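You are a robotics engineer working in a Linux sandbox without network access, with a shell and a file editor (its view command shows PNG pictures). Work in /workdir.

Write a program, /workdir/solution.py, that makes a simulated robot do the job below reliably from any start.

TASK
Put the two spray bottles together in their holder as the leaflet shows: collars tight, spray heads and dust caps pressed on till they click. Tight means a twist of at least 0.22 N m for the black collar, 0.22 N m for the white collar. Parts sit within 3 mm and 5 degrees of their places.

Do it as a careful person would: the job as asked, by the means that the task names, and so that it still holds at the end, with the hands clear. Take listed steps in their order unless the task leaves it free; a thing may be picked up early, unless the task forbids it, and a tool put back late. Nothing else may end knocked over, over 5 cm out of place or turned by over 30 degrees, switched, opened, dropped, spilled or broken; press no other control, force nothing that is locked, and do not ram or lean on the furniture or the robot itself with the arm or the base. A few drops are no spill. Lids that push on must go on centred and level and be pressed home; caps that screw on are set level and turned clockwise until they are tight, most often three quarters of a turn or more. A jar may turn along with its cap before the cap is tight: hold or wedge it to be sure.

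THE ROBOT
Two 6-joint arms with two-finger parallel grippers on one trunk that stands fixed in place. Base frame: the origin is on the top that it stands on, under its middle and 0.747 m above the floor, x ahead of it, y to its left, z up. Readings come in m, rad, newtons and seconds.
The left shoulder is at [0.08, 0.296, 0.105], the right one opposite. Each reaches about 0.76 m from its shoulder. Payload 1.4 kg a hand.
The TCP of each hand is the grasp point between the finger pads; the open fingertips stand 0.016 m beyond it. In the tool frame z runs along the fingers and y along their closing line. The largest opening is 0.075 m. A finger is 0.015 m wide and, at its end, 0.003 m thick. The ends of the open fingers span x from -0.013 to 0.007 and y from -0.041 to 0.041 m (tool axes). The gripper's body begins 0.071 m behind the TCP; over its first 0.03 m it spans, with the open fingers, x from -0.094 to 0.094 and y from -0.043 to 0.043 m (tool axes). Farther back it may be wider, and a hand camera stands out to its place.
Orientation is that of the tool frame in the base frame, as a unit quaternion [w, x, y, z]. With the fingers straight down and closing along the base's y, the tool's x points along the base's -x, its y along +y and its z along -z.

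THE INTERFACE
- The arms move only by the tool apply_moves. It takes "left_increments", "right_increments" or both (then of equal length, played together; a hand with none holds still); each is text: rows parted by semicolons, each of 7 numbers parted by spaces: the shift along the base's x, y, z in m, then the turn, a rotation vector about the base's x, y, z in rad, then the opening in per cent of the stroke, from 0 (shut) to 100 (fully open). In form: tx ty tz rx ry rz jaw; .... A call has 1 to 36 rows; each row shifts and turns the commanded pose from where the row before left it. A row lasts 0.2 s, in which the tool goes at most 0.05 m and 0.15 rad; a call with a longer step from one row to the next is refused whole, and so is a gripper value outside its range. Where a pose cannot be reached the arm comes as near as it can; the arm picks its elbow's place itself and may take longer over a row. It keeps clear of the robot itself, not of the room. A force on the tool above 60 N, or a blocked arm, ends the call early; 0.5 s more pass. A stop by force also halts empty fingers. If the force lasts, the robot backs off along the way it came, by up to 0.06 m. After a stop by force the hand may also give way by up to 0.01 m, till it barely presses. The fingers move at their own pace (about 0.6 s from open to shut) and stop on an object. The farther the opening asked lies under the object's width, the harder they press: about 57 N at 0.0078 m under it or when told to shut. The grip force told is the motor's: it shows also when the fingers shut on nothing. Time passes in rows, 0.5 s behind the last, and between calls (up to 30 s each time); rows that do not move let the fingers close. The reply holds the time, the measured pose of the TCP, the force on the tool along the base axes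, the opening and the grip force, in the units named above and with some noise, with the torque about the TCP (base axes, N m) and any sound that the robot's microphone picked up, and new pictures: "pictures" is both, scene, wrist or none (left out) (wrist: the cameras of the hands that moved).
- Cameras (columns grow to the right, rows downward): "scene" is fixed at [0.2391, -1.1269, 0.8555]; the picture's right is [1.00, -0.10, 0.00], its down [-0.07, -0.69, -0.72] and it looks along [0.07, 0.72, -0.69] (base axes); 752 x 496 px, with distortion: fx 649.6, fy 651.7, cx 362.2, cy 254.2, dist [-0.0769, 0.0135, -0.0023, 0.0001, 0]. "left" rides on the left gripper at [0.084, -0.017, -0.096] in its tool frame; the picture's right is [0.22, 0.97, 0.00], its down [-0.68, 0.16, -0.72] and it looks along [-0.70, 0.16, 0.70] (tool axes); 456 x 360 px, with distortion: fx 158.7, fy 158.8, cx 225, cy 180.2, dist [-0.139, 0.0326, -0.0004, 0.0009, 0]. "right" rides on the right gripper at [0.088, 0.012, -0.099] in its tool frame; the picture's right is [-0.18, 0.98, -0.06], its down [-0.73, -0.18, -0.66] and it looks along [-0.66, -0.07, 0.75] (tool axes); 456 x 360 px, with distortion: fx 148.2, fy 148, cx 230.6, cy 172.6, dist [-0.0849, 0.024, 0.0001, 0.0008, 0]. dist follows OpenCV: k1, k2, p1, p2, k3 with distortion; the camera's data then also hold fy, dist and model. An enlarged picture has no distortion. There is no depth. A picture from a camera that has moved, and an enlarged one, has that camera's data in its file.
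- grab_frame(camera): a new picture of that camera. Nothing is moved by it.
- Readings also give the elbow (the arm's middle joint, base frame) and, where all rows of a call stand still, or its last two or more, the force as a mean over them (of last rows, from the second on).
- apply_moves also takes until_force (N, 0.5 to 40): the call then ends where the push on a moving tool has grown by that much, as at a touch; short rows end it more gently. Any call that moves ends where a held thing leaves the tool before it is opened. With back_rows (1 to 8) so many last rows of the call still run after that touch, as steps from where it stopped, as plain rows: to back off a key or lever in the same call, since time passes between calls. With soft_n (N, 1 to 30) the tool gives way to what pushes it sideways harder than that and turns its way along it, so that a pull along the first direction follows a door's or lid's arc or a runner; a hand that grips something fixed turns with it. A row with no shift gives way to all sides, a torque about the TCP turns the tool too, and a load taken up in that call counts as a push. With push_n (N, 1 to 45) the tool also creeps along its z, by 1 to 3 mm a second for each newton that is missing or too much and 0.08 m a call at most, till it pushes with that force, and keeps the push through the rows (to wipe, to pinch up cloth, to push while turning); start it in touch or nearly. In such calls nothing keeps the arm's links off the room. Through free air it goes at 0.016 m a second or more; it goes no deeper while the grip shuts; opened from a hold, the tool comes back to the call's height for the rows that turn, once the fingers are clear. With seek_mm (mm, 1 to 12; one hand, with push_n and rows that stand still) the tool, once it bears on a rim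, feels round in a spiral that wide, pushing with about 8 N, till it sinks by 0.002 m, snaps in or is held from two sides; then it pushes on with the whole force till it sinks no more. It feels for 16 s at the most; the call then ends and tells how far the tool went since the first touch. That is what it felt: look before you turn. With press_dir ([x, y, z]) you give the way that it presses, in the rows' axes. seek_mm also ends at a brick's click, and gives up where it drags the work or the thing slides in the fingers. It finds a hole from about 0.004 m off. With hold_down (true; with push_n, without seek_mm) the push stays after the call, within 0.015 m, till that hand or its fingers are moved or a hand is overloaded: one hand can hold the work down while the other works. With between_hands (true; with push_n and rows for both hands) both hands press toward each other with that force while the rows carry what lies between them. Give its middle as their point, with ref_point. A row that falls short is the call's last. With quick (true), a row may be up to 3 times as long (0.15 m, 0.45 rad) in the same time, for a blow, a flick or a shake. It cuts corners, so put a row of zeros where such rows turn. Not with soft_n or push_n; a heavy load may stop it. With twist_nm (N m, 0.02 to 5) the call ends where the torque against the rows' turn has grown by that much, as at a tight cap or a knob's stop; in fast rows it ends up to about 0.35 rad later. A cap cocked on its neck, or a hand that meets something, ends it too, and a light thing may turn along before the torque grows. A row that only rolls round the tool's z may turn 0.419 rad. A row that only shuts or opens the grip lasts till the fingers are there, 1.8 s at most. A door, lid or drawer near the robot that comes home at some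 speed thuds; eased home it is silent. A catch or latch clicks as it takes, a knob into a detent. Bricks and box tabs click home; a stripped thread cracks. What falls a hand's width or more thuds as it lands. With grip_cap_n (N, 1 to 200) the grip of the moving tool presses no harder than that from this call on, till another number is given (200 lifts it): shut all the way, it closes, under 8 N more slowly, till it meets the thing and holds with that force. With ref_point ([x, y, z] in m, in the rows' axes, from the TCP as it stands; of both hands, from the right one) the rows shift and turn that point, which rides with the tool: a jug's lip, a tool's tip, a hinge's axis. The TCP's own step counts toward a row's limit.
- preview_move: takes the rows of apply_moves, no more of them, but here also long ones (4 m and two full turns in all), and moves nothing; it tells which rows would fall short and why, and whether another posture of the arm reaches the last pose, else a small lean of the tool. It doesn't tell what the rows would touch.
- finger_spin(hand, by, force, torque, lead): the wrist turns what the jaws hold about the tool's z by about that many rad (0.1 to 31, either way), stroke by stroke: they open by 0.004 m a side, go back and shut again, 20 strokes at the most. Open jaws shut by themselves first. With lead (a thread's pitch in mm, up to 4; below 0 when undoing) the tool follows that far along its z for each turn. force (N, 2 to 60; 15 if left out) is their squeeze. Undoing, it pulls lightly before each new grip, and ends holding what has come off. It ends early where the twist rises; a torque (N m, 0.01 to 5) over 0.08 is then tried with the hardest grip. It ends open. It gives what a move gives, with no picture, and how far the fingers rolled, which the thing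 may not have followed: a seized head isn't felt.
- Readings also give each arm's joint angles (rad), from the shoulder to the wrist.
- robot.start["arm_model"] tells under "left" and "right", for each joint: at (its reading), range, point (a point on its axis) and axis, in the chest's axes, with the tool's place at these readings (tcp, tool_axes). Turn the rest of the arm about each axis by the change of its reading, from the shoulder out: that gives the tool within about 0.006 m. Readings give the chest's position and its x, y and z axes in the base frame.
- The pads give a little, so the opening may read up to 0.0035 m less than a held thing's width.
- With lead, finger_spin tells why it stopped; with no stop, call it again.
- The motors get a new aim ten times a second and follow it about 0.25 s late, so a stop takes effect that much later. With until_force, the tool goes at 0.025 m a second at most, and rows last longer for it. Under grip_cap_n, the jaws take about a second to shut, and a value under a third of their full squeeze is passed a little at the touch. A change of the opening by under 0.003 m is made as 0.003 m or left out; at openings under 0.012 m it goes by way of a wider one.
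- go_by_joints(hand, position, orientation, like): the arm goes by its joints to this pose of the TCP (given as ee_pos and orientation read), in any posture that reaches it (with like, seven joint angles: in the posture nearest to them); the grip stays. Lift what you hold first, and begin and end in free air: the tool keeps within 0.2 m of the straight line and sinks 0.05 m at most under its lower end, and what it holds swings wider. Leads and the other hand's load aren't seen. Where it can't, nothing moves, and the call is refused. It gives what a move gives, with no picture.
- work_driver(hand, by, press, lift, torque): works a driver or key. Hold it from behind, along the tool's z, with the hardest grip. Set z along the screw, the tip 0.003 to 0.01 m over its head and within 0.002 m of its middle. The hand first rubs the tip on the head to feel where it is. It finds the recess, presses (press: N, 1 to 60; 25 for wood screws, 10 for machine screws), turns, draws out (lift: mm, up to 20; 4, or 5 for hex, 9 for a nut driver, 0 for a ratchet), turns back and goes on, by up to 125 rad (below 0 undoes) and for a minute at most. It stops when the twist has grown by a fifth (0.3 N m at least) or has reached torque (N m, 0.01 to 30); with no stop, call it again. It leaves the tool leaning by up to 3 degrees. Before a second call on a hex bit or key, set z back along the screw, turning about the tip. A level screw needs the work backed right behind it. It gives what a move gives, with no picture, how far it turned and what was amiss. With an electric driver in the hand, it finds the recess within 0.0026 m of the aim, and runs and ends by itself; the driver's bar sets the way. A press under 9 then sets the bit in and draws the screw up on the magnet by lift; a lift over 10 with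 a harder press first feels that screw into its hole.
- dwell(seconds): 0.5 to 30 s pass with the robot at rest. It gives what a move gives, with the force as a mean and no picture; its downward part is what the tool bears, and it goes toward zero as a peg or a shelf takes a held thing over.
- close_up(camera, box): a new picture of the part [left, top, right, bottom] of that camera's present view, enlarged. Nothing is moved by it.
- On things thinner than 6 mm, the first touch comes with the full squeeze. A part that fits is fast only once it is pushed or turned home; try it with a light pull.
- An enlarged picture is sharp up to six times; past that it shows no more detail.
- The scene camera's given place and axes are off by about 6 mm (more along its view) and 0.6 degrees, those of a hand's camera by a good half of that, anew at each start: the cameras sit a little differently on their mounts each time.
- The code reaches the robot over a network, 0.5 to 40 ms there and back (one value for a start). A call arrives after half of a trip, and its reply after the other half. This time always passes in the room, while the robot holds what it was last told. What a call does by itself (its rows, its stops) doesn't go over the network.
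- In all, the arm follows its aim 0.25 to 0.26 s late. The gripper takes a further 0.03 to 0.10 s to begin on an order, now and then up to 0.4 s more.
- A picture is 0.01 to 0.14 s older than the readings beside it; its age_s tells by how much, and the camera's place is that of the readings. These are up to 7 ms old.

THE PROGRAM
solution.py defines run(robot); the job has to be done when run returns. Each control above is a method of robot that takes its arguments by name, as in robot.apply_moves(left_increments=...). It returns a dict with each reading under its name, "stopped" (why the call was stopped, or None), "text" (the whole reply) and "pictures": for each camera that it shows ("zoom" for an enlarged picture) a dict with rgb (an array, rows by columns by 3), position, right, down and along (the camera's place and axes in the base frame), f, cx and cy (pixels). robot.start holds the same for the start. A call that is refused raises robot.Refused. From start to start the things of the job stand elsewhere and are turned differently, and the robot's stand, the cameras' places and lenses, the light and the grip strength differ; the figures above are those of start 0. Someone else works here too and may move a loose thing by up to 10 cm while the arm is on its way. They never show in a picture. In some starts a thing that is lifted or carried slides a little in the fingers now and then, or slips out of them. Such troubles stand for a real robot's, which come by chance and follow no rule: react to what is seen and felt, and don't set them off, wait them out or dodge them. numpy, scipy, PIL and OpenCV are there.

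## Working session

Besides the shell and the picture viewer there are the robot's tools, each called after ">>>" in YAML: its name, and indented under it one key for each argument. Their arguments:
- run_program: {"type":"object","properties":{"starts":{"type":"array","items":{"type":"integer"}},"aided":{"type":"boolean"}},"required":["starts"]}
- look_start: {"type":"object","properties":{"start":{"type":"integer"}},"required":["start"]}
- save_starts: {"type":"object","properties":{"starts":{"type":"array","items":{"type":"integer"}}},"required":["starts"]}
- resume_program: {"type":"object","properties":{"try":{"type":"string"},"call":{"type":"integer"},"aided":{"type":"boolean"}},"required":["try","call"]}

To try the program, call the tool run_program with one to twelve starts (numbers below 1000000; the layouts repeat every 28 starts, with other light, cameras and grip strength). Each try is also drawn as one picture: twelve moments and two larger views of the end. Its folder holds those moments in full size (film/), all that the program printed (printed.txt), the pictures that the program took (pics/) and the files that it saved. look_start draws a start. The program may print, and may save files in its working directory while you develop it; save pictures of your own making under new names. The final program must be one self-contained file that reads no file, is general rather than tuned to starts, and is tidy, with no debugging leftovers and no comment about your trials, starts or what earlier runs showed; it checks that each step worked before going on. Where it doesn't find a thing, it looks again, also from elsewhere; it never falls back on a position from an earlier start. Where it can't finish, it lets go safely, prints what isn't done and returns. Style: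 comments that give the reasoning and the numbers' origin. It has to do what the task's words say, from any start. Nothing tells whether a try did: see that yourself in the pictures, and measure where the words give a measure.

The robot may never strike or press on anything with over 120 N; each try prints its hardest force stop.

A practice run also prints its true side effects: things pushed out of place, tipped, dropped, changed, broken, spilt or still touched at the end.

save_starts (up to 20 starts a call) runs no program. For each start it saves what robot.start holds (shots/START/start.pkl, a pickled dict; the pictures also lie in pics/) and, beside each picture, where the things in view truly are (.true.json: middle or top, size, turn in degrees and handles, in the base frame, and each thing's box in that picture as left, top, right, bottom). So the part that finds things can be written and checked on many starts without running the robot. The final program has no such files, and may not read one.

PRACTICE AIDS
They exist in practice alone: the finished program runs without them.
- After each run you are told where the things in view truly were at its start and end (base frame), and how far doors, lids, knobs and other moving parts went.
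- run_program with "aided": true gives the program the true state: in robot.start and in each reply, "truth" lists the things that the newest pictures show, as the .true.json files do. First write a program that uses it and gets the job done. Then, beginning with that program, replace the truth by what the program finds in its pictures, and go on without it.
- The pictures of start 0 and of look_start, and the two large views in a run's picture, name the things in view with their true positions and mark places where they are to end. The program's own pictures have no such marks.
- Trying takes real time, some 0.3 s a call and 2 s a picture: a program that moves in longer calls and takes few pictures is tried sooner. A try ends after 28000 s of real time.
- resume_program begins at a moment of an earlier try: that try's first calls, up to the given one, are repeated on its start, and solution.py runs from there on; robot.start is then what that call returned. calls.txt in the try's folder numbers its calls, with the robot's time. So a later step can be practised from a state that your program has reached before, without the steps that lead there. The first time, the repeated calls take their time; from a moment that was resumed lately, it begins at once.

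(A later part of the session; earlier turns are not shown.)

```bash
cd /workdir && cat src/10_geometry.py src/20_kinematics.py src/30_shapes.py
```

```text
import math
import numpy as np
import cv2
from scipy import ndimage
from scipy.optimize import least_squares
from scipy.spatial import ConvexHull
from scipy.spatial.distance import cdist
from scipy.spatial.transform import Rotation

MM = 0.001
DEG = math.pi / 180
UP = np.array([0.0, 0.0, 1.0])


# ---------------------------------------------------------------------------------------------
# Geometry. A pose is a 4 x 4 matrix; most helpers also take stacks of them.
# ---------------------------------------------------------------------------------------------

def norm(v):
    return np.linalg.norm(v, axis=-1)


def unit(v):
    v = np.asarray(v, float)
    return v / np.maximum(norm(v), 1e-12)[..., None]


def rot(vector):
    return Rotation.from_rotvec(vector).as_matrix()


def rotvec(matrix):
    return Rotation.from_matrix(matrix).as_rotvec()


def about(axis, angle):
    """Rotation matrices about the x (0), y (1) or z (2) axis."""
    angle = np.asarray(angle, float)
    R = np.zeros(angle.shape + (3, 3))
    i, j = (axis + 1) % 3, (axis + 2) % 3
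    R[..., axis, axis] = 1
    R[..., i, i] = R[..., j, j] = np.cos(angle)
    R[..., j, i] = np.sin(angle)
    R[..., i, j] = -R[..., j, i]
    return R


def pose(R, p):
    R, p = np.asarray(R, float), np.asarray(p, float)
    T = np.zeros(np.broadcast_shapes(R.shape[:-2], p.shape[:-1]) + (4, 4))
    T[..., :3, :3], T[..., :3, 3], T[..., 3, 3] = R, p, 1
    return T


def inverse(T):
    R = np.swapaxes(T[..., :3, :3], -1, -2)
    return pose(R, -(R @ T[..., :3, 3:])[..., 0])


def carry(T, points):
    """Points given in the frame T, expressed in the frame that T is given in."""
    points = np.asarray(points, float)
    if points.ndim == 1:
        return T[..., :3, :3] @ points + T[..., :3, 3]
    return points @ np.swapaxes(T[..., :3, :3], -1, -2) + T[..., None, :3, 3]


def shifted(T, by):
    return pose(T[..., :3, :3], T[..., :3, 3] + by)


def nudged(T, step):
    """T shifted by step[:3] and turned about its own origin by step[3:6], both in outer axes."""
    return pose(rot(step[3:6]) @ T[:3, :3], T[:3, 3] + step[:3])


def between(A, B):
    """The step for which nudged(A, step) is B."""
    turn = rotvec(B[..., :3, :3] @ np.swapaxes(A[..., :3, :3], -1, -2))
    return np.concatenate([B[..., :3, 3] - A[..., :3, 3], turn], -1)


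def swing(a, b):
    """The shortest rotation vector that takes direction a to direction b."""
    normal = np.cross(a, b)
    return unit(normal) * math.atan2(norm(normal), np.dot(a, b))


def angle_between(a, b):
    return math.atan2(norm(np.cross(a, b)), np.dot(a, b))


def heading(angle):
    angle = np.asarray(angle, float)
    return np.stack([np.cos(angle), np.sin(angle), np.zeros_like(angle)], -1)


def wrap(angle):
    return (angle + math.pi) % (2 * math.pi) - math.pi


def upright(p, yaw=0.0):
    return pose(about(2, yaw), p)


# ---------------------------------------------------------------------------------------------
# The arm's links. The lengths are the distances between the joint axes of robot.start["arm_model"].
# ---------------------------------------------------------------------------------------------

SHOULDER = np.array([0.02, 0.0, 0.105])
UPPER_ARM = 0.264
FOREARM = np.array([0.245, 0.0, 0.06])
WRIST_DROP = 0.074
WRIST_TO_TCP = np.array([0.044, 0.0, 0.1663])
FINGERS_DOWN = np.diag([-1.0, 1.0, -1.0])
MASSES = [(1, 1.5, [0, 0, 0.13]), (2, 1.0, [0.12, 0, 0.055]), (3, 0.47, [0.005, 0, -0.06]),    # link, kg, centre
          (4, 0.4, [0, 0, -0.035]), (5, 0.6, [-0.033, 0, -0.08])]
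REAL_JOINTS = [0, 1, 3, 4, 5, 6]    # the third of the seven readings is a joint that this arm lacks


class Links:
    """Kinematics of one arm. Angles count as on the right arm; three of the left arm's are mirrored."""

    def __init__(self, model):
        self.foot = np.array([model["point"][0][0], model["point"][0][1], 0.0])
        mirrored = model["axis"][0][2] < 0
        self.sign = np.array([-1, 1, 1, 1, -1, -1]) if mirrored else np.ones(6)
        self.zero = np.array([0, 0, 0, 0, math.pi if mirrored else 0, 0])
        ends = self.from_readings(np.array(model["range"]).T)
        self.low, self.high = ends.min(0), ends.max(0)

    def from_readings(self, angles):
        return np.asarray(angles)[..., REAL_JOINTS] * self.sign + self.zero

    def frames(self, q):
        """Poses of the turret, upper arm, forearm, wrist link, roll motor and tool."""
        q = np.asarray(q, float)
        R1 = about(2, q[..., 0])
        R2 = R1 @ about(1, q[..., 1])
        R3 = R2 @ about(1, q[..., 2] - math.pi / 2)
        R4 = R3 @ about(1, q[..., 3] - math.pi / 2)
        R5 = R4 @ about(0, math.pi / 2 - q[..., 4])
        R6 = R5 @ about(2, -q[..., 5]) @ FINGERS_DOWN
        shoulder = self.foot + R1 @ SHOULDER
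        elbow = shoulder + R2[..., 2] * UPPER_ARM
        knuckle = elbow + R3 @ FOREARM
        wrist = knuckle - R4[..., 2] * WRIST_DROP
        return [pose(R1, self.foot), pose(R2, shoulder), pose(R3, elbow), pose(R4, knuckle),
                pose(R5, wrist), pose(R6, wrist + R6 @ WRIST_TO_TCP)]

    def tool(self, q):
        return self.frames(q)[-1]

    def joints(self, T):
        """The elbow-up joint angles for tool poses; NaN where the arm is too short."""
        R = T[..., :3, :3]
        wrist = T[..., :3, 3] - R @ WRIST_TO_TCP - self.foot
        q1 = np.arctan2(wrist[..., 1], wrist[..., 0])
        M = about(2, -q1) @ R @ FINGERS_DOWN
        pitch = np.arctan2(M[..., 0, 2], M[..., 2, 2])
        q5 = math.pi / 2 + np.arcsin(np.clip(M[..., 1, 2], -1, 1))
        q6 = np.arctan2(-M[..., 1, 0], M[..., 1, 1])
        out = norm(wrist[..., :2]) + WRIST_DROP * np.sin(pitch) - SHOULDER[0]
        up = wrist[..., 2] + WRIST_DROP * np.cos(pitch) - SHOULDER[2]
        span, fore = np.hypot(out, up), norm(FOREARM)
        with np.errstate(invalid="ignore"):
            bend = np.arccos((span ** 2 - UPPER_ARM ** 2 - fore ** 2) / (2 * UPPER_ARM * fore))
        q2 = np.arctan2(out, up) - np.arctan2(fore * np.sin(bend), UPPER_ARM + fore * np.cos(bend))
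        q3 = bend + math.atan2(FOREARM[2], FOREARM[0])
        return np.stack([q1, q2, q3, pitch + math.pi - q2 - q3, q5, q6], -1)

    def gravity(self, q):
        """The torque of the links' weight about each joint (N m), from rough masses for such an arm."""
        F = self.frames(q)
        torque = np.zeros(np.shape(q))
        for joint in range(1, 5):
            axis = -F[4][..., :3, 0] if joint == 4 else F[joint][..., :3, 1]
            for link, mass, centre in MASSES[joint - 1:]:
                lever = carry(F[link], centre) - F[joint][..., :3, 3]
                torque[..., joint] += 9.81 * mass * (lever[..., 0] * axis[..., 1] - lever[..., 1] * axis[..., 0])
        return torque

    def slack(self, q):
        """How far the joint nearest to an end is from it (rad); negative where out of reach."""
        return np.nan_to_num(np.minimum(q - self.low, self.high - q), nan=-9.0).min(-1)


# ---------------------------------------------------------------------------------------------
# Shapes. Each tells which of its edges an eye sees, and has convex hulls that hide other things.
# ---------------------------------------------------------------------------------------------

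def hull(points):
    """The planes (normal, offset) of the points' convex hull."""
    return np.unique(ConvexHull(points).equations.round(6), axis=0)


def moved_hull(planes, T, grow=0.0):
    """The planes of a hull after the pose T (which may also scale), pushed outward by grow."""
    scale = norm(T[:3, 0])
    normals = planes[:, :3] @ T[:3, :3].T / scale
    return np.column_stack([normals, planes[:, 3] * scale - normals @ T[:3, 3] - grow])


def hidden(points, eye, hulls):
    """Which of the points have one of the hulls between them and the eye."""
    result = np.zeros(len(points), bool)
    for planes in hulls:
        at_eye = planes[:, :3] @ eye + planes[:, 3]
        if at_eye.max() < 0:
            continue
        slope = points @ planes[:, :3].T + planes[:, 3] - at_eye
        slope[np.abs(slope) < 1e-12] = 1e-12
        crossing = -at_eye / slope
        enter = np.where(slope < 0, crossing, 0).max(1)
        leave = np.where(slope > 0, crossing, 1).min(1)
        result |= np.maximum(enter, 0) < np.minimum(leave, 1)
    return result


def outside(beyond):
    """Signed distance from a box, given how far a point lies beyond each of its pairs of faces."""
    return norm(np.maximum(beyond, 0)) + np.minimum(beyond.max(-1), 0)


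def box_distance(points, length, width, low, high):
    return outside(np.abs(points - UP * (low + high) / 2) - [length / 2, width / 2, (high - low) / 2])


def rod_distance(points, a, b):
    along = np.clip(((points - a) * (b - a)).sum(-1) / ((b - a) ** 2).sum(-1), 0, 1)
    return norm(points - a - along[..., None] * (b - a))


def box_corners(x, y, z):
    return np.array([[a, b, c] for a in x for b in y for c in z], float)


def circle(centre, radius, spacing):
    around = np.linspace(0, 2 * math.pi, max(12, int(2 * math.pi * radius / spacing)), endpoint=False)
    return centre + radius * heading(around), heading(around + math.pi / 2)


def stretch(a, b, spacing):
    count = max(1, round(norm(b - a) / spacing))
    return a + np.outer((np.arange(count) + 0.5) / count, b - a), np.tile(unit(b - a), (count, 1))


class Turned:
    """A part that is round about its z axis, which points up once the part is in its place.

    profile: (radius, z, shows as a ring) in mm, anticlockwise round the material.
    drums: (radius, from z, to z) in mm, cylinders that together enclose the part.
    spacing: mm between edge points. lean: how far its axis rises when it lies on its side.
    """

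    def __init__(self, scale, profile, drums, spacing, lean=0.0):
        profile, self.lean = np.array(profile, float), lean
        self.profile, self.rings = profile[:, :2] * MM * scale, profile[:, 2] > 0
        self.drums, self.spacing = np.array(drums) * MM * scale, spacing * MM
        self.radius = self.profile[:, 0].max()
        self.bottom, self.top = self.profile[:, 1].min(), self.profile[:, 1].max()
        self.middle = UP * (self.bottom + self.top) / 2
        rim = heading(np.arange(16) * math.pi / 8)
        pieces = [np.vstack([rim * r + UP * low, rim * r + UP * high]) for r, low, high in self.drums]
        self.hulls, self.corners = [hull(p) for p in pieces], np.vstack(pieces)
        # The section in 0.1 mm cells, shrunk by two so that a grazing ray does not count as blocked.
        half = (self.profile - [0, self.bottom]) / (0.1 * MM)
        width = int(half[:, 0].max()) + 4
        cells = np.zeros((int(half[:, 1].max()) + 8, 2 * width + 1), np.uint8)
        for side in (1, -1):
            cv2.fillPoly(cells, [np.round(half * [side, 1] + [width, 4]).astype(np.int32)], 1)
        self.section = cv2.erode(cells, np.ones((5, 5), np.uint8))[:, width:] > 0

    def distance(self, points):
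        r, low, high = self.drums.T
        z = points[..., 2:]
        return outside(np.stack([norm(points[..., :2])[..., None] - r, np.maximum(low - z, z - high)], -1)).min(-1)

    def balls(self):
        """Spheres (x, y, z, radius) that stand in for the part while it is carried."""
        found = []
        for r, low, high in self.drums:
            for z in np.linspace(low, high, 2 + int((high - low) / 0.02)):
                found += [[*(r * heading(a) + UP * z), 0] for a in np.arange(6) * math.pi / 3]
        return np.array(found)

    def blocks_itself(self, points, eye):
        steps = np.linspace(0.08, 1, 60) ** 2 * math.hypot(2 * self.radius, self.top - self.bottom)
        probes = points[:, None] + unit(eye - points)[:, None] * steps[:, None]
        rows = np.clip((probes[..., 2] - self.bottom) / (0.1 * MM) + 4.5, 0, self.section.shape[0] - 1)
        columns = np.minimum(norm(probes[..., :2]) / (0.1 * MM) + 0.5, self.section.shape[1] - 1)
        return self.section[rows.astype(int), columns.astype(int)].any(1)

    def edges(self, eye):
        found = []
        faces = np.diff(self.profile, axis=0)[:, ::-1] * [1, -1]    # outward normals as (radial, z)
        for (r, z), ring, pair in zip(self.profile[1:], self.rings[1:], zip(faces, faces[1:])):
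            points, tangents = circle(UP * z, r, self.spacing)
            # A soft bend of the profile shows only where one side of it faces the eye and one does not.
            towards = np.column_stack([points[:, :2] @ eye[:2] / r - r, np.full(len(points), eye[2] - z)])
            shows = ring | ((towards @ pair[0]) * (towards @ pair[1]) < 0)
            found.append((points[shows], tangents[shows]))
        bearing, away = math.atan2(eye[1], eye[0]), max(math.hypot(eye[0], eye[1]), 1e-9)
        for (r0, z0), (r1, z1) in zip(self.profile, self.profile[1:]):
            if z1 - z0 < 0.5 * MM:
                continue
            # The outline of a cone: the two straight lines on it whose normal is square to the ray.
            cosine = (r0 + (eye[2] - z0) * (r1 - r0) / (z1 - z0)) / away
            if abs(cosine) < 1:
                for side in heading(bearing + np.array([1, -1]) * math.acos(cosine)):
                    a, b = side * r0 + UP * z0, side * r1 + UP * z1
                    found.append(stretch(a, b, self.spacing / max(norm(np.cross(unit(b - a), unit(eye - a))), 0.1)))
        points, tangents = (np.vstack(column) for column in zip(*found))
        seen = ~self.blocks_itself(points, eye)
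        return points[seen], tangents[seen]


class Blocks:
    """Boxes (length, width, from z, to z, edge radius) on one axis, and circles (x, y, z, radius), in mm."""

    def __init__(self, scale, boxes, circles, spacing):
        self.boxes, self.spacing = np.array(boxes) * MM * scale, spacing * MM
        pieces = [box_corners((-l / 2, l / 2), (-w / 2, w / 2), (low, high)) for l, w, low, high, _ in self.boxes]
        self.hulls, self.corners = [hull(p) for p in pieces], np.vstack(pieces)
        self.cores = [moved_hull(h, np.eye(4), -0.1 * MM - box[4]) for h, box in zip(self.hulls, self.boxes)]
        self.top = self.corners[:, 2].max()
        self.middle = UP * self.top / 2
        self.sharp, self.rounded = [circle(c[:3], c[3], self.spacing / 2) for c in np.array(circles) * MM * scale], []
        for corners, rounding in zip(pieces, self.boxes[:, 4]):
            outward = np.sign(corners - corners.mean(0))
            core = corners - rounding * outward
            for i, j in [(i, i + bit) for bit in (1, 2, 4) for i in range(8) if not i & bit]:
                if rounding:
                    self.rounded.append((*stretch(core[i], core[j], self.spacing), outward[i] + outward[j], rounding))
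                elif outward[j, 2] > 0 or corners[i, 2] == 0:    # wood standing on wood shows no line
                    self.sharp.append(stretch(core[i], core[j], self.spacing))

    def distance(self, points):
        return np.min([box_distance(points, *box[:4]) for box in self.boxes], 0)

    def edges(self, eye):
        found = list(self.sharp)
        for points, tangents, outward, rounding in self.rounded:
            # A rounded edge shows only where the ray grazes it.
            normals = unit(np.cross(tangents, eye - points))
            normals *= np.sign(normals @ outward)[:, None]
            grazed = (normals * outward > -1e-9).all(1)
            found.append(((points + rounding * normals)[grazed], tangents[grazed]))
        points, tangents = (np.vstack(column) for column in zip(*found))
        seen = ~hidden(points, eye, self.cores)
        return points[seen], tangents[seen]


class Fingers:
    """The two wedge-shaped fingers in the tool frame, at a given opening."""

    # Cross sections from the tip back: z, x from and to, y from and to (outward from the opening), mm.
    SECTIONS = [(14.2, -5.5, 7.0, -0.35, 2.0), (-13.6, -29.8, 7.5, 0.45, 6.7), (-45, -54, 6.7, 1.9, 20)]
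    middle = np.zeros(3)

    def __init__(self, opening, sections=None):
        self.hulls, self.lines = [], []
        for side in (1, -1):
            cuts = [(box_corners(s[1:3], s[3:5] + opening / 2, s[:1]) * [1, side, 1])[[0, 1, 3, 2]]
                    for s in np.array(self.SECTIONS if sections is None else sections) * MM]
            self.hulls += [hull(np.vstack(pair)) for pair in zip(cuts, cuts[1:])]
            self.lines += [(a, b) for near, far in zip(cuts, cuts[1:]) for a, b in zip(near, far)]
            self.lines += list(zip(cuts[0], np.roll(cuts[0], 1, 0)))

    def edges(self, eye):
        """Only the outline: the faces are all the same dark grey."""
        points, tangents = (np.vstack(c) for c in zip(*[stretch(a, b, MM) for a, b in self.lines]))
        beyond = eye + 3 * (points - eye)
        aside = 0.3 * MM * unit(np.cross(tangents, points - eye))
        seen = hidden(beyond + aside, eye, self.hulls) != hidden(beyond - aside, eye, self.hulls)
        return points[seen], tangents[seen]


def make_shapes(scale):
    """The kit, as measured in enlarged pictures. All its pieces vary in size by one common factor."""
    return {
        "holder": Blocks(scale, [(163, 95.9, 0, 7.5, 1.7), (126.8, 61.6, 7.5, 24.6, 0)],
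                         [(x, 0, 24.6, 22.65) for x in (-32.7, 32.7)]
                         + [(x, y, 7.6, 3.75) for x in (-71.1, 71.1) for y in (-37.45, 37.45)], 4),
        "rack": Blocks(scale, [(106, 54.1, 0, 88.9, 0)], [], 3),
        "bottle": Turned(scale, [(0, 0, 0), (21.3, 0, 1), (22, 1.8, 0), (22, 58, 0), (21.7, 61, 0), (21, 64, 0),
                                 (20.1, 66.6, 0), (18.8, 69, 0), (17, 71.1, 0), (14.5, 73, 0), (10.2, 76, 0),
                                 (10.2, 90.8, 1), (7.05, 90.8, 1), (0, 90.8, 0)],
                         [(22, 0, 68), (17.5, 68, 75), (10.3, 75, 90.8)], 1.5),
        # The pump's origin is the underside of its flange, which rests on the rack or the bottle.
        "pump": Turned(scale, [(0, -82, 0), (2, -82, 1), (2, -21, 0), (5.8, -21, 1), (5.8, 0, 0), (9.85, 0, 0),
                               (9.85, 1.1, 1), (6, 1.1, 0), (6, 13.7, 1), (5.2, 14.7, 0), (2.93, 14.7, 1),
                               (2.93, 22.8, 1), (0, 22.8, 0)],
                       [(2, -82, -23), (5.3, -23, 0), (9.9, 0, 1.2), (6, 1.2, 14.7), (3, 14.7, 23)], 0.8, 5.5 * DEG),
        "turret": Turned(scale, [(0, 0, 0), (6, 0, 0), (6, 14, 0), (0, 14, 0)], [(6, 0, 14)], 1),    # has the pump's colour
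        "collar": Turned(scale, [(0, 0, 0), (10.8, 0, 1), (14, 0, 1), (14, 14.6, 1), (10.55, 14.6, 0),
                                 (10.55, 20, 1), (6.56, 20, 1), (0, 20, 0)],
                         [(14.1, 0, 14.6), (10.6, 14.6, 20.2)], 1),
        "head": Turned(scale, [(0, 0, 0), (3, 0, 1), (7.2, 0, 1), (7.2, 13.25, 1), (6.27, 14.35, 1), (0, 14.35, 0)],
                       [(7.2, 0, 14.4)], 0.7),
        "cap": Turned(scale, [(0, 0, 0), (11.2, 0, 1), (12.55, 0, 1), (12.55, 32.65, 0), (11.4, 33.9, 1), (0, 33.9, 0)],
                      [(12.6, 0, 33.9)], 1),
    }


class Leaflet:
    """The leaflet: a board that leans back 30 degrees over a flat foot. Its print faces -y."""

    WIDTH, LEAN, HEIGHT, FOOT = 0.425, 0.155, 0.268, 0.195    # it varies by 7 % as a whole

    def __init__(self, scale):
        self.corners = scale * np.array([[x, y, z] for x in (-self.WIDTH / 2, self.WIDTH / 2)
                                         for y, z in ((0, 0), (self.FOOT, 0), (self.LEAN, self.HEIGHT))])
        self.hulls = [hull(self.corners)]
        self.middle = (self.corners.min(0) + self.corners.max(0)) / 2

    def distance(self, points):
        planes = self.hulls[0]
        return np.maximum((points @ planes[:, :3].T + planes[:, 3]).max(-1),
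                          outside(np.abs(points - self.middle) - np.ptp(self.corners, axis=0) / 2))

    def edges(self, eye):
        rim = self.corners[[0, 3, 5, 2, 0]]
        return [np.vstack(c) for c in zip(*[stretch(a, b, 0.008) for a, b in zip(rim, rim[1:])])]


class Thing:
    """Something on the table. pose is None while it is in a hand or while its place is not known."""

    def __init__(self, name, shape, place=None):
        self.name, self.kind, self.shape, self.pose = name, name.split()[-1], shape, place

    @property
    def middle(self):
        return carry(self.pose, self.shape.middle)
```

```bash
cd /workdir && cat src/40_fitting.py src/50_calibration.py
```

```text
# ---------------------------------------------------------------------------------------------
# Pictures, and fitting shapes to the edges in them.
# ---------------------------------------------------------------------------------------------

def sample(image, pixels):
    """The image at sub-pixel places (any leading shape), with the channels last."""
    flat = np.asarray(pixels, np.float32).reshape(-1, 2)
    rows = np.concatenate([flat, np.zeros((1024 - len(flat) % 1024, 2), np.float32)]).reshape(-1, 1024, 2)
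    values = cv2.remap(image, rows, None, cv2.INTER_LINEAR, borderMode=cv2.BORDER_REPLICATE)
    values = values.reshape(rows.shape[0] * 1024, -1)
    return values[:len(flat)].reshape(np.shape(pixels)[:-1] + values.shape[1:])


class Picture:
    """eye: the camera's pose in the table frame. masks, balls: what the robot itself hides, in the camera's frame."""

    def __init__(self, data):
        self.rgb = np.asarray(data["rgb"])
        self.size = np.array(self.rgb.shape[1::-1])
        self.focal = np.array([data["f"], data.get("fy", data["f"])])
        self.centre = np.array([data["cx"], data["cy"]])
        self.lens = data.get("dist")
        axes = np.array([data["right"], data["down"], data["along"]]).T
        self.told = pose(Rotation.from_matrix(axes).as_matrix(), data["position"])
        self.smooth = cv2.GaussianBlur(self.rgb.astype(np.float32), (0, 0), 0.8)
        self.eye, self.masks, self.balls = self.told, [], np.zeros((0, 4))
        self.fields = {}

    def project(self, points):
        """Pixels of points given in the camera's frame (right, down, along)."""
        flat = points[..., :2] / np.maximum(points[..., 2:], 1e-3)
        if self.lens is not None:
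            k1, k2, p1, p2, k3 = self.lens
            x, y = flat[..., :1], flat[..., 1:]
            rr = np.minimum(x * x + y * y, 25)
            flat = flat * (1 + rr * (k1 + rr * (k2 + rr * k3))) + np.concatenate(
                [2 * p1 * x * y + p2 * (rr + 2 * x * x), p1 * (rr + 2 * y * y) + 2 * p2 * x * y], -1)
        return flat * self.focal + self.centre

    def rays(self, pixels):
        flat = (np.asarray(pixels, float) - self.centre) / self.focal
        if self.lens is not None:
            flat = cv2.undistortPoints(flat.reshape(-1, 1, 2), np.eye(3), np.asarray(self.lens, float)).reshape(flat.shape)
        return unit(np.concatenate([flat, np.ones_like(flat[..., :1])], -1))

    def holds(self, pixels, border=3):
        return ((pixels >= border) & (pixels <= self.size - 1 - border)).all(-1)

    def sees(self, points, blockers=()):
        """Which points (in the camera's frame) are in the picture with nothing before them."""
        away = norm(points)
        seen = (points[:, 2] > np.maximum(0.02, 0.35 * away)) & self.holds(self.project(points))
        points, away = points[seen], away[seen, None]
        along = points / away @ self.balls[:, :3].T
        behind = (along > 0) & (along < away) & (norm(self.balls[:, :3]) ** 2 - along ** 2 < self.balls[:, 3] ** 2)
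        seen[seen] = ~behind.any(1) & ~hidden(points, np.zeros(3), [*self.masks, *blockers])
        return seen

    def field(self, blur):
        """Per pixel (cos, sin) of twice the edge normal's angle, fading to 0 where there is no edge.

        It tells which way an edge runs whatever its contrast, so it serves for black, white and
        clear parts in any light.
        """
        if blur not in self.fields:
            image = cv2.GaussianBlur(np.sqrt(self.rgb.astype(np.float32) + 8), (0, 0), blur)
            gx, gy = cv2.Scharr(image, -1, 1, 0, scale=1 / 32), cv2.Scharr(image, -1, 0, 1, scale=1 / 32)
            xx, yy, xy = (gx * gx).sum(2), (gy * gy).sum(2), (gx * gy).sum(2)
            grain = 12 * np.percentile((xx + yy)[::3, ::3], 35) + (0.1 / blur) ** 2
            self.fields[blur] = np.dstack([xx - yy, 2 * xy]) / (xx + yy + np.float32(grain))[..., None]
        return self.fields[blur]


class Outline:
    """The edge points of a shape that one picture can show, with the shape at pose T in the camera."""

    def __init__(self, picture, shape, T, blockers=()):
        self.picture = picture
        points, tangents = shape.edges(np.linalg.solve(T[:3, :3], -T[:3, 3]))
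        seen = picture.sees(carry(T, points), blockers)
        self.points, self.tangents = points[seen], tangents[seen]
        self.share = seen.sum() / max(len(seen), 1)

    def pixels(self, T):
        return self.picture.project(carry(T, self.points))

    def normals(self, T):
        along = unit(self.picture.project(carry(T, self.points + 0.1 * MM * self.tangents)) - self.pixels(T))
        return np.column_stack([-along[:, 1], along[:, 0]])

    def doubled(self, T):
        x, y = self.normals(T).T
        return np.column_stack([x * x - y * y, 2 * x * y])

    def agreement(self, T):
        """Per point, from -1 to 1: how well the picture has an edge there that runs the same way."""
        return (sample(self.picture.field(1.0), self.pixels(T)) * self.doubled(T)).sum(1)

    def slide(self, T, reach, step):
        """Mean agreement for all shifts of up to reach pixels, on a grid of step pixels."""
        count = int(reach / step) + 1
        field = cv2.blur(self.picture.field(1.0 if step < 3 else 1.5), (step | 1, step | 1))[::step, ::step]
        field = np.pad(field, ((count + 1, count + 1), (count + 1, count + 1), (0, 0)))
        cells = np.round(self.pixels(T) / step).astype(int) + 1
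        low, high = cells.min(0), cells.max(0) + 1
        stencil = np.zeros((high[1] - low[1], high[0] - low[0], 2), np.float32)
        np.add.at(stencil, (cells[:, 1] - low[1], cells[:, 0] - low[0]), self.doubled(T))
        window = field[low[1]:high[1] + 2 * count, low[0]:high[0] + 2 * count]
        shifts = np.arange(-count, count + 1) * step
        return cv2.matchTemplate(window, stencil, cv2.TM_CCORR) / len(cells), np.dstack(np.meshgrid(shifts, shifts))

    def crossings(self, T, reach):
        """Along each point's normal: where edges cross it (pixels) and how clear they are (0 to 1)."""
        pixels, normals = self.pixels(T), self.normals(T)
        offsets = np.arange(-reach - 1, reach + 1.01, 0.5)
        line = pixels[:, None] + offsets[:, None] * normals[:, None]
        beside = (normals[:, ::-1] * [1.5, -1.5])[:, None]
        colours = sum(sample(self.picture.smooth, line + k * beside) for k in (-1, 0, 1))
        slope = norm(colours[:, 2:] - colours[:, :-2])
        before, here, after = slope[:, :-2], slope[:, 1:-1], slope[:, 2:]
        peak = (here > before) & (here >= after)
        places = offsets[2:-2] + 0.25 * (after - before) / np.maximum(2 * here - before - after, 1e-6) * peak
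        runs = (sample(self.picture.field(1.0), line[:, 2:-2]) * self.doubled(T)[:, None]).sum(-1)
        # A ripple on the flank of a strong edge (sharpening leaves those) is not an edge of its own.
        leading = here / np.maximum(ndimage.maximum_filter1d(here, 13, axis=1), 1e-6)
        return places, peak * np.clip(runs, 0, 1) ** 2 * np.sqrt(leading)


class Fit:
    """Least-squares fit of parameters x so that shapes lie on the edges of their pictures.

    views: (picture, shape, blockers in that camera's frame); place(x): each shape's pose in its camera.
    The prior is 0 +- spread. reaches: how far (pixels) edges are sought in each round.
    """

    def __init__(self, views, place, spread, start=None, reaches=(7, 4, 2.5)):
        spread = np.asarray(spread, float)
        self.x = np.zeros(len(spread)) if start is None else np.array(start, float)
        self.score, self.share, self.information = 0.0, 0.0, np.zeros((len(spread),) * 2)
        for reach in reaches:
            self.outlines = [Outline(picture, shape, T, blockers)
                             for (picture, shape, blockers), T in zip(views, place(self.x))]
            if sum(len(o.points) for o in self.outlines) < 12:
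                self.score = 0.0
                break
            self.round(place, spread, reach)
            self.share = max(o.share for o in self.outlines)
        self.poses = place(self.x)
        self.surprise = norm(self.x / spread)

    def round(self, place, spread, reach):
        def pixels(x):
            return np.vstack([o.pixels(T) for o, T in zip(self.outlines, place(x))])

        pairs = list(zip(self.outlines, place(self.x)))
        normals, here = np.vstack([o.normals(T) for o, T in pairs]), pixels(self.x)
        places, clarity = (np.vstack(c) for c in zip(*[o.crossings(T, reach) for o, T in pairs]))
        J = np.column_stack([((pixels(self.x + step) - here) * normals).sum(1) for step in np.diag(spread) * 1e-3]) * 1e3
        rows, step = np.arange(len(J)), np.zeros(len(spread))
        for width in np.geomspace(0.6 * reach, max(0.25 * reach, 0.8), 6):
            gap = places - (J @ step)[:, None]
            trust = clarity * np.exp(-0.5 * (gap / width) ** 2)
            best = trust.argmax(1)
            # Neighbouring points err together, so each counts as if it were 2 pixels uncertain.
            weight = trust[rows, best] / 2.0 ** 2
            normal = J.T @ (J * weight[:, None])
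            step = np.linalg.solve(normal + np.eye(len(spread)), J.T @ (weight * places[rows, best]) - self.x / spread)
        self.x = self.x + step * spread
        self.information = normal / np.outer(spread, spread)
        self.support = trust[rows, best]
        self.score = self.support.mean()


def likely_places(picture, shape, guesses, blockers, reach, count=3):
    """Pairs of a guess's number and a pose near it (reach m across the view) at which the outline suits the picture."""
    found = []
    for number, T in enumerate(guesses):
        outline = Outline(picture, shape, T, blockers)
        if len(outline.points) < 12:
            continue
        middle = carry(T, shape.middle)
        span = min(reach * picture.focal[0] * norm(middle) / middle[2] ** 2, picture.size[0] / 2)
        step = int(np.clip(np.ptp(outline.pixels(T), axis=0).max() / 70, 1, 4))
        scores, shifts = outline.slide(T, span, step)
        scores = scores * (1 - 0.25 * (norm(shifts) / span) ** 2)
        tops = np.argwhere(scores == ndimage.maximum_filter(scores, 7))
        for row, column in tops[np.argsort(-scores[tuple(tops.T)])[:count]]:
            ray = picture.rays(picture.project(middle) + shifts[row, column])
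            found.append((scores[row, column], number, shifted(T, ray * middle[2] / ray[2] - middle)))
    return [f[1:] for f in sorted(found, key=lambda f: -f[0])[:count]]


def best_fit(fits):
    return max(fits, key=lambda fit: fit.score, default=None)


def fit_resting(picture, shape, guesses, blockers, reach, height=0.002, count=3):
    """Fit a shape that rests like one of the guesses (table frame), give or take reach sideways and height upward."""
    to_camera, fits = inverse(picture.eye), []
    for number, T in likely_places(picture, shape, to_camera @ np.array(guesses), blockers, reach, count):
        guess = guesses[number]
        middle = carry(guess, shape.middle)
        seen = carry(picture.eye @ T, shape.middle)
        ray = unit(seen - picture.eye[:3, 3])
        shift = seen - middle - (ray * (seen - middle)[2] / ray[2] if ray[2] < -0.3 else 0)

        def moved(x):
            return upright(middle + x[:3], x[3]) @ shifted(guess, -middle)

        widest = np.clip(np.ptp(picture.project(carry(T, shape.corners)), axis=0).max() / 14, 4, 14)
        fit = Fit([(picture, shape, blockers)], lambda x: [to_camera @ moved(x)], [0.03, 0.03, height, 0.3], [*shift, 0],
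                  np.geomspace(widest, 2.5, 4))
        fit.pose = moved(fit.x)
        fits.append(fit)
    return best_fit(fits)


# ---------------------------------------------------------------------------------------------
# Calibration. The readings are some degrees off, far more than the parts' play allows, so the arm
# is measured against the holder, which is screwed down. "Table frame": the base frame, made level
# with the table top and with z = 0 on it.
# ---------------------------------------------------------------------------------------------

class Calibration:
    # name: (expected value, spread), after the errors that the robot's description names.
    PRIORS = {
        "offset": ([0] * 6, [0.015, 0.015, 0.02, 0.06, 0.06, 0.06]),             # joint zeros, rad
        "flex": ([0, 0.0007, 0.0013, 0.004, 0.007, 0], [1e-6, 4e-4, 8e-4, 2e-3, 3e-3, 1e-6]),    # rad per N m
        "play": ([0.002, 0.0018], [0.0007, 0.0007]),                             # turret, wrist; rad
        "skew": ([0], [0.001]),                                                  # the arm beside its turret's axis
        "stand": ([0, 0, 0.002, 0, -0.015], [0.012, 0.012, 0.007, 0.01, 0.01]),  # shift and lean of the foot
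        "mount": ([0] * 6, [0.005] * 3 + [0.006] * 3),                           # hand camera
        "holder": ([0] * 3, [0.05, 0.05, 0.2]),                                  # x, y, turn
        "scale": ([1], [0.04]),
    }

    def __init__(self, links, told_mount, first_holder=np.eye(4), **priors):
        self.links, self.told_mount, self.first_holder = links, told_mount, first_holder
        self.mean, self.spread = (np.concatenate(c) for c in zip(*{**self.PRIORS, **priors}.values()))
        self.hand_views, self.finger_views = [], []
        self.adopt(np.zeros(len(self.mean)))

    def adopt(self, x):
        self.x = x
        cuts = np.cumsum([len(mean) for mean, _ in self.PRIORS.values()])
        self.value = value = dict(zip(self.PRIORS, np.split(self.mean + self.spread * x, cuts)))
        self.stand = pose(rot([*value["stand"][3:], 0]), self.links.foot + value["stand"][:3]) @ upright(-self.links.foot)
        self.mount = nudged(self.told_mount, value["mount"])
        self.holder = nudged(self.first_holder, np.insert(value["holder"], 2, [0, 0, 0]))
        self.scale = value["scale"][0]

    def error(self, q, lag):
        """True joint angles less the read ones. lag (-1 to 1): where the turret sits in its play."""
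        torque = self.links.gravity(q)
        error = self.value["offset"] + self.value["flex"] * torque
        error[..., 0] += self.value["play"][0] * lag
        error[..., 3:5] += self.value["play"][1] * np.tanh(torque[..., 3:5] / 0.05)
        return error

    def tool(self, q, lag=0.0):
        """The true tool pose in the table frame for read joint angles."""
        return self.stand @ shifted(self.links.tool(q + self.error(q, lag)), self.skew(q))

    def skew(self, q):
        return self.value["skew"] * heading(q[..., 0] + math.pi / 2)

    def joints(self, T):
        """The true joint angles for tool poses in the table frame."""
        T = inverse(self.stand) @ T
        return self.links.joints(shifted(T, -self.skew(self.links.joints(T))))

    def reading(self, true_joints):
        """What the joints read when they truly stand at these angles."""
        return true_joints - self.error(true_joints - self.error(true_joints, 0.0), 0.0)

    @staticmethod
    def weight(fit, shift, turn):
        """Whitening matrix of a six-parameter fit, with a floor for what the model leaves out."""
        spread = np.linalg.inv(fit.information + np.eye(6)) + np.diag([shift ** 2] * 3 + [turn ** 2] * 3)
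        return np.linalg.cholesky(np.linalg.inv(spread)).T

    def misfits(self):
        """Whitened errors, a row for each view. The holder was fitted at scale 1."""
        rows = [weight @ between(seen, inverse(self.mount)) for seen, weight in self.finger_views]
        if self.hand_views:
            q, lag, seen, weight = (np.array(c) for c in zip(*self.hand_views))
            expected = inverse(self.tool(q, lag) @ self.mount) @ self.holder
            expected[:, :3, 3] /= self.scale
            rows += list((weight @ between(seen, expected)[..., None])[..., 0])
        return np.array(rows)

    def solve(self):
        def residuals(x):
            self.adopt(x)
            return np.concatenate([self.misfits().ravel(), x])

        self.adopt(least_squares(residuals, self.x, loss="soft_l1", f_scale=2.0, max_nfev=40).x)
```

```bash
cd /workdir && cat src/60_hand.py src/70_planner.py
```

```text
# ---------------------------------------------------------------------------------------------
# The working hand: moves given in the table frame, and its camera.
# ---------------------------------------------------------------------------------------------

STROKE = 0.075
ROW_SECONDS = 0.2
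MOST_ROWS = 36


class Trouble(Exception):
    """A step did not go as it should."""


def close_up(robot, camera, whole, points):
    """An enlarged picture round points in the camera's frame, or None if they are out of view."""
    pixels = whole.project(points[points[:, 2] > 0.01])
    if not whole.holds(pixels).any():
        return None
    low, high = np.maximum(pixels.min(0), 0), np.minimum(pixels.max(0), whole.size - 1)
    half = whole.size / 2 * min(max(((high - low) / whole.size).max(), 1 / 6), 0.98)    # sharp up to six times
    middle = np.clip((low + high) / 2, half, whole.size - half)
    box = [int(round(v)) for v in (*(middle - half), *(middle + half))]
    return Picture(robot.close_up(camera=camera, box=box)["pictures"]["zoom"])


class Hand:
    def __init__(self, robot, side):
        self.robot, self.side = robot, side
        model = robot.start["arm_model"][side]
        self.links = Links(model)
        self.q, self.lag = self.links.from_readings(model["at"]), 0.0
        self.aim = self.links.tool(self.q)    # the commanded pose, in the readings' terms
        self.whole = Picture(robot.start["pictures"][side])
        self.calibration = Calibration(self.links, inverse(self.aim) @ self.whole.told)
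        self.note(robot.start)
        self.asked_opening = min(self.opening, STROKE)

    def note(self, reply):
        w, x, y, z = reply[self.side + "_orientation"]
        self.read = pose(Rotation.from_quat([x, y, z, w]).as_matrix(), reply[self.side + "_ee_pos"])
        coarse, fine = self.links.from_readings(reply[self.side + "_joint angles"]), self.links.joints(self.read)
        self.turn_to(fine if np.abs(fine - coarse).max() < 0.03 else coarse)
        self.opening = reply[self.side + "_width"]
        self.force = np.array(reply.get(self.side + "_mean force", reply[self.side + "_wrist_force"]))
        return reply

    def turn_to(self, q):
        play = max(self.calibration.value["play"][0], 1e-4)
        self.lag, self.q = float(np.clip(self.lag - (q[0] - self.q[0]) / play, -1, 1)), q

    @property
    def tool(self):
        return self.calibration.tool(self.q, self.lag)

    @property
    def joints(self):
        return self.q + self.calibration.error(self.q, self.lag)

    def rows(self, steps):
        jaw = 100 * self.asked_opening / STROKE
        return {self.side + "_increments": "; ".join(" ".join(f"{v:.6f}" for v in (*step, jaw)) for step in steps)}

    def play(self, steps, **options):
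        """Run rows of steps, in as many calls as it takes; ends at the first call that is stopped."""
        for first in range(0, len(steps), MOST_ROWS):
            part = steps[first:first + MOST_ROWS]
            reply = self.note(self.robot.apply_moves(**self.rows(part), **options))
            for step in part:
                self.aim = nudged(self.aim, step)
            if reply["stopped"] or "push_n" in options or "soft_n" in options:
                self.aim = self.read
            if reply["stopped"]:
                break
        return reply

    def steps_through(self, true_joints):
        aims = np.concatenate([[self.aim], self.links.tool(self.calibration.reading(true_joints))])
        steps = []
        for step in between(aims[:-1], aims[1:]):
            pieces = math.ceil(max(norm(step[:3]) / 0.048, norm(step[3:]) / 0.145, 1e-6))
            steps += [step / pieces] * pieces
        return steps

    def follow(self, true_joints):
        reply = self.play(self.steps_through(true_joints) + [np.zeros(6)])
        if reply["stopped"]:
            raise Trouble(f"the arm was stopped on its way ({reply['stopped']})")

    def step_to(self, T):
        """The step from the present aim to the one that brings the tool to T."""
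        q = self.calibration.joints(T)
        if not self.links.slack(self.calibration.reading(q)) > -0.01:
            raise Trouble("a pose is out of reach")
        return between(self.aim, self.links.tool(self.calibration.reading(q)))

    def glide(self, step, speed=0.08, **options):
        count = math.ceil(max(norm(step[:3]) / (speed * ROW_SECONDS), norm(step[3:]) / 0.1, 1))
        return self.play([step / count] * count + [np.zeros(6)], **options)

    def line(self, T, speed=0.08, **options):
        return self.glide(self.step_to(T), speed, **options)

    def grip(self, opening, **options):
        self.asked_opening = float(np.clip(opening, 0, STROKE))
        return self.play([np.zeros(6)] * 2, **options)


# ---------------------------------------------------------------------------------------------
# Keeping clear. The arm is a set of spheres (x, y, z, radius in mm), sized from pictures of it.
# ---------------------------------------------------------------------------------------------

FINGER_BALLS = np.array([(6, 1, 14.5, 1.5), (-5, 1, 14.5, 1.5), (5, 2, 3, 2.5), (-13, 2, 3, 2.5), (4, 4, -12, 4),
                         (-10, 4, -12, 4), (-25, 4, -12, 4), (1, 8, -29, 7), (-17, 8, -29, 7), (-35, 8, -29, 7),
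                         (-2, 12, -45, 10), (-25, 12, -45, 10), (-48, 12, -45, 10), (-3, 20, -62, 14),
                         (-32, 20, -62, 14), (-62, 18, -62, 14), (-90, 18, -64, 13)]) * MM
FINGERTIPS = [side * len(FINGER_BALLS) + ball for side in (0, 1) for ball in range(4)]
BODY_BALLS = np.array([(x, y, -85, 17) for x in (-5, -45, -85) for y in (-33, 0, 33)] + [(-85, 0, -108, 18)]
                      + [(-44, 0, z, 33) for z in (-115, -150, -185)]) * MM
WRIST_BALLS = np.array([(55, 0, -74, 42), (40, 0, -35, 38), (0, 0, 0, 48)]) * MM
FOREARM_BALLS = np.array([(0, 0, 0, 55), (50, 0, 50, 48), (100, 0, 60, 38), (150, 0, 60, 38), (200, 0, 60, 38)]) * MM
UPPER_ARM_BALLS = np.array([(0, 0, 130, 40), (0, 0, 170, 40), (0, 0, 210, 40)]) * MM
MAST_BALLS = np.array([(-140 * s, 0, 110 + 410 * s, 26) for s in np.linspace(0, 1, 16)]
                      + [(-140, 0, 560, 28), (-115, 0, 640, 75)]) * MM
GRIPPER_BODY = hull(box_corners((-0.1, 0.012), (-0.075, 0.075), (-0.2, -0.045)))
GRIPPER_SHADE = hull(box_corners((-0.1, 0.018), (-0.065, 0.065), (-0.2, 0.02)))    # with the open fingers and a border
CEILING = 0.68       # a shelf hangs over the table a little above the mast's head
ELBOW_BACK = -0.7    # rad; the shoulder leans back no farther than the robot parks it, as the room behind is unseen


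class Room:
    """What the arms must keep clear of."""

    def __init__(self):
        mast = Turned(1, [(0, 0, 0), (50, 0, 0), (50, 100, 0), (0, 100, 0)], [(50, 0, 45), (40, 45, 100)], 9)
        self.things, self.arms = [Thing("mast", mast, np.eye(4))], []
        self.unseen = 0.3    # things not yet found may stand this high; the leaflet is the tallest
        self.inside, self.walls = np.zeros((0, 2)), None

    def widen(self, centres, radius=0.0):
        """Take discs as lying inside the room. Walls are straight, so none cuts their convex hull."""
        rims = np.reshape(centres, (-1, 1, 3)) + np.reshape(radius, (-1, 1, 1)) * heading(np.arange(12) * math.pi / 6)
        outline = ConvexHull(np.vstack([self.inside, rims.reshape(-1, 3)[:, :2]]))
        self.inside, self.walls = outline.points[outline.vertices], outline.equations

    def placed(self, but=()):
        return [thing for thing in self.things if thing.pose is not None and thing not in but]

    def gaps(self, points, ignore=()):
        """Distance of points (a list of them) from the things and arms, counted up to 0.15 m."""
        gap = np.full(len(points), 0.15)
        groups = [group for arm in self.arms if arm not in ignore for group in zip(*arm.balls(arm.joints, arm.opening)[1:])]
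        for centres, radii in groups + [(MAST_BALLS[:, :3], MAST_BALLS[:, 3])]:
            middle = centres.mean(0)
            near = np.flatnonzero(cdist(points, [middle])[:, 0] < gap + (norm(centres - middle) + radii).max())
            gap[near] = np.minimum(gap[near], (cdist(points[near], centres) - radii).min(1))
        for thing in self.placed(ignore):
            size = norm(thing.shape.corners - thing.shape.middle).max()
            near = np.flatnonzero(cdist(points, [thing.middle])[:, 0] < gap + size)
            gap[near] = np.minimum(gap[near], thing.shape.distance(carry(inverse(thing.pose), points[near])))
        return gap

    def locate(self, picture, eye, own=None):
        """Note in a picture where it was taken from, and what the arms hide in it."""
        balls = MAST_BALLS
        for arm in self.arms:
            _, centres, radii = arm.balls(arm.joints, arm.opening)
            skip = 2 * (arm is own)
            balls = np.vstack([balls, np.column_stack([np.vstack(centres[skip:]), np.concatenate(radii[skip:])])])
        balls = np.column_stack([carry(inverse(eye), balls[:, :3]), balls[:, 3]])
        picture.eye, picture.balls = eye, balls[norm(balls[:, :3]) > 1.3 * balls[:, 3]]    # the mast's head may be the eye
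        return picture

    def blockers(self, picture, but=(), grow=-0.5 * MM):
        to_camera = inverse(picture.eye)
        return [moved_hull(h, to_camera @ thing.pose, grow) for thing in self.placed(but) for h in thing.shape.hulls]


class Arm(Hand):
    """A hand that knows the room round it."""

    def __init__(self, robot, side, room):
        super().__init__(robot, side)
        self.room, self.random = room, np.random.default_rng(0)
        foot = Thing(side + " foot", Blocks(1, [(74, 200, 0, 22, 0), (72, 72, 22, 145, 0)], [], 50), upright(self.links.foot))
        _, centres, radii = self.balls(self.joints, self.opening)
        room.widen(np.vstack(centres), np.concatenate(radii))
        room.widen(carry(foot.pose, foot.shape.corners))
        room.things.append(foot)
        room.arms.append(self)

    def masks(self):
        return [moved_hull(h, inverse(self.calibration.mount), 0.5 * MM) for h in Fingers(self.opening).hulls + [GRIPPER_BODY]]

    def framed(self, picture):
        calibration = self.calibration
        # The camera's axes are told to a digit more than the tool's quaternion.
        fine = self.links.joints(pose((picture.told @ inverse(calibration.told_mount))[:3, :3], self.read[:3, 3]))
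        if np.abs(fine - self.q).max() < 0.02:
            self.q = fine
        picture.masks = self.masks()
        return self.room.locate(picture, self.tool @ calibration.mount, self)

    def glance(self):
        return self.framed(Picture(self.robot.grab_frame(camera=self.side)["pictures"][self.side]))

    def look(self, points):
        """A close-up of points in the table frame, or None if they are out of view."""
        picture = close_up(self.robot, self.side, self.whole, carry(inverse(self.tool @ self.calibration.mount), points))
        return picture and self.framed(picture)

    def tool_balls(self, opening, load):
        fingers = FINGER_BALLS + [0, opening / 2, 0, 0]
        mount = self.calibration.mount
        camera = mount[:3, 3] - 0.013 * mount[:3, 2]
        stalk = [(*(camera + share * (np.array([-0.02, 0, -0.125]) - camera)), 0.01) for share in (0.3, 0.6)]
        return np.vstack([fingers, fingers * [1, -1, 1, 1], BODY_BALLS, [(*camera, 0.02)], stalk, *load])

    def balls(self, q, opening, load=()):
        """For true joint angles: the links' frames, and centres and radii of the spheres, the hand's first."""
        F = [self.calibration.stand @ frame for frame in self.links.frames(q)]
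        groups = [(F[5], self.tool_balls(opening, load)), (F[3], WRIST_BALLS), (F[2], FOREARM_BALLS), (F[1], UPPER_ARM_BALLS)]
        return F, [carry(frame, balls[:, :3]) for frame, balls in groups], [balls[:, 3] for _, balls in groups]

    def ball_gaps(self, q, opening, load=(), ignore=()):
        """For true joint angles: the gap of each sphere."""
        F, centres, radii = self.balls(q, opening, load)
        points, room = np.concatenate(centres, -2), self.room
        gap = room.gaps(points.reshape(-1, 3), [self, *ignore]).reshape(points.shape[:-1])
        gap = np.minimum(gap, points[..., 2] - room.unseen * (norm(points[..., :2] - self.links.foot[:2]) > 0.13))
        gap = np.minimum(gap, CEILING - points[..., 2])
        # The room's known outline is no wall itself, so the usual margin is not kept from it.
        gap = np.minimum(gap, 0.03 - (points[..., :2] @ room.walls[:, :2].T + room.walls[:, 2]).max(-1)) - np.concatenate(radii)
        # The hand against its own shoulder, upper arm and the near half of the forearm. These places
        # are known far better than the room's, so the gaps count threefold.
        own = gap[..., :len(radii[0])]
        for frame, a, b, radius in [(F[1], [0, -0.015, 0], [0, 0.015, 0], 0.046), (F[1], [0, 0, 0.04], [0, 0, UPPER_ARM], 0.04),
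                                    (F[2], [0.05, 0, 0.06], [0.18, 0, 0.06], 0.035)]:
            own[:] = np.minimum(own, 3 * (rod_distance(centres[0], carry(frame, [a]), carry(frame, [b])) - radius - radii[0]))
        return gap

    def slack(self, q):
        """The room that the joints have left at true angles q (rad)."""
        return np.minimum(self.links.slack(self.calibration.reading(q)), np.nan_to_num(q[..., 1] - ELBOW_BACK))

    def route(self, start, goal, opening, load=(), margin=0.025):
        """Waypoints (true joint angles) between which the joints may move evenly, or None."""
        ends, random = np.array([start, goal]), self.random
        end_gaps = self.ball_gaps(ends, opening, load)

        def advance(a, b):
            """How far the arm gets from a towards b, and whether that is all the way."""
            way = np.linspace(a, b, 3 + int(np.abs(b - a).max() / 0.03))
            # Next to either end a sphere may be as close as it is there; the demand grows on the way.
            away = np.abs(way[1:, None] - ends).max(-1)
            needed = np.minimum((end_gaps - MM + 0.03 * away[..., None]).min(1), margin)
            clear = (self.ball_gaps(way[1:], opening, load) > needed).all(-1)
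            return (b, True) if clear.all() else (way[int(0.8 * clear.argmin())], False)

        def search():
            """Grow a tree of ways from each end until they meet."""
            trees = [[[start]], [[goal]]]
            for number in range(400):
                spread = random.uniform(0.1, min(0.3 + 0.01 * number, 1))
                target = (start + random.beta(0.6, 0.6) * (goal - start)
                          + spread * (random.normal(size=6) * [0.7, 0.7, 0.7, 0.7, 0.4, 0.7] - [0, 0.5, 0.3, 0, 0, 0]))
                if self.slack(target) < 0.02:
                    continue
                for tree in trees[::1 if number % 2 else -1]:
                    nearest = min(tree, key=lambda way: norm(way[-1] - target))
                    target, met = advance(nearest[-1], target)
                    tree.append(nearest + [target])
                if met:
                    return trees[0][-1] + trees[1][-1][-2::-1]
            return None

        if advance(start, goal)[1]:
            return [start, goal]
        ways = [way for way in (search(), search(), search()) if way]
        if not ways:
            return None
        way = min(ways, key=lambda way: norm(np.diff(way, axis=0)).sum())
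        for _ in range(25):
            i, j = np.sort(random.choice(len(way) - 1, 2, replace=False))
            a, b = (way[k] + random.uniform() * (way[k + 1] - way[k]) for k in (i, j))
            if advance(a, b)[1]:
                way = way[:i + 1] + [a, b] + way[j + 1:]
        return way

    def timed(self, waypoints, speed):
        """Joint angles row by row: speed (m/s) at the tool at most, eased at both ends."""
        fine = np.vstack([np.linspace(a, b, 40) for a, b in zip(waypoints, waypoints[1:])])
        tools = self.links.tool(fine)
        steps = between(tools[:-1], tools[1:])
        rows = np.max([norm(steps[:, :3]) / (speed * ROW_SECONDS), norm(steps[:, 3:]) / 0.14,
                       np.abs(np.diff(fine, axis=0)).max(1) / 0.16], 0)
        clock = np.concatenate([[0], np.cumsum(rows + 1e-9)])
        pace = np.array([0.3, 0.7] + [1.0] * max(math.ceil(clock[-1] - 2), 0) + [0.7, 0.3])
        return np.column_stack([np.interp(np.cumsum(pace) / pace.sum() * clock[-1], clock, joint) for joint in fine.T])

    def try_travel(self, goals, load=(), speed=0.2):
        """Go to the first of a few goals (true joint angles) to which there is a clear way; False if none."""
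        for goal in goals[:3]:
            way = self.route(self.joints, goal, max(self.opening, self.asked_opening), load)
            if way:
                self.follow(self.timed(way, speed))
                return True
        return False

    def travel(self, goal, load=(), speed=0.2):
        if not (self.slack(goal) > 0 and self.try_travel([goal], load, speed)):
            raise Trouble(f"there is no clear way for the {self.side} arm")

    def rise(self, height):
        """Take the TCP straight up, which needs no map. The tool tips outward as far as the wrist demands."""
        T, tips = self.tool, np.linspace(0, 1.2, 61)
        tipped = rot(np.outer(tips, heading(self.joints[0] - math.pi / 2))) @ T[:3, :3]

        def way_up(aside):
            way = [self.joints]
            for up in np.arange(0.005, max(height - T[2, 3], 0) + 0.03, 0.02):
                q = self.calibration.joints(pose(tipped, T[:3, 3] + aside + UP * up))
                way += list(q[(self.slack(q) > 0.02) & (tips >= up)][:1])
            return way

        def clearance(way):
            _, centres, radii = self.balls(np.array(way[1:]), self.opening)
            return (self.room.gaps(centres[0].reshape(-1, 3), [self]) - np.tile(radii[0], len(way) - 1)).min()

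        # The leaflet overhangs, so a hand right behind it steps aside first.
        way = way_up(0)
        if clearance(way) < 0.015:
            way = max((way_up(0.015 * heading(k * math.pi / 4)) for k in range(8)), key=clearance)
        self.follow(self.timed(way, 0.12))

    def viewpoints(self, target, near, far, margin=0.02):
        """True joint angles from which the camera sees the target beyond the fingertips, and its poses there."""
        bearing = math.atan2(*(target - self.links.foot)[1::-1])
        q = self.random.uniform([bearing - 1.4, ELBOW_BACK, 0.5, 0, 0.6, -2], [bearing + 1.4, 1, 2.3, 1.5, 2.55, 2], (25000, 6))
        eyes = self.calibration.stand @ self.links.tool(q) @ self.calibration.mount
        local = carry(inverse(eyes), target)
        away, gripper = norm(local), moved_hull(GRIPPER_SHADE, inverse(self.calibration.mount))
        good = (away > near) & (away < far) & (eyes[:, 2, 3] - target[2] > 0.5 * away) & (local[:, 2] > 0.57 * away)
        good = np.flatnonzero(good & self.whole.holds(self.whole.project(local), 45) & ~hidden(local, np.zeros(3), [gripper]))[:600]
        good = good[(self.slack(q[good]) > 0.05) & (self.ball_gaps(q[good], self.opening).min(-1) > margin)]
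        return q[good], eyes[good]
```

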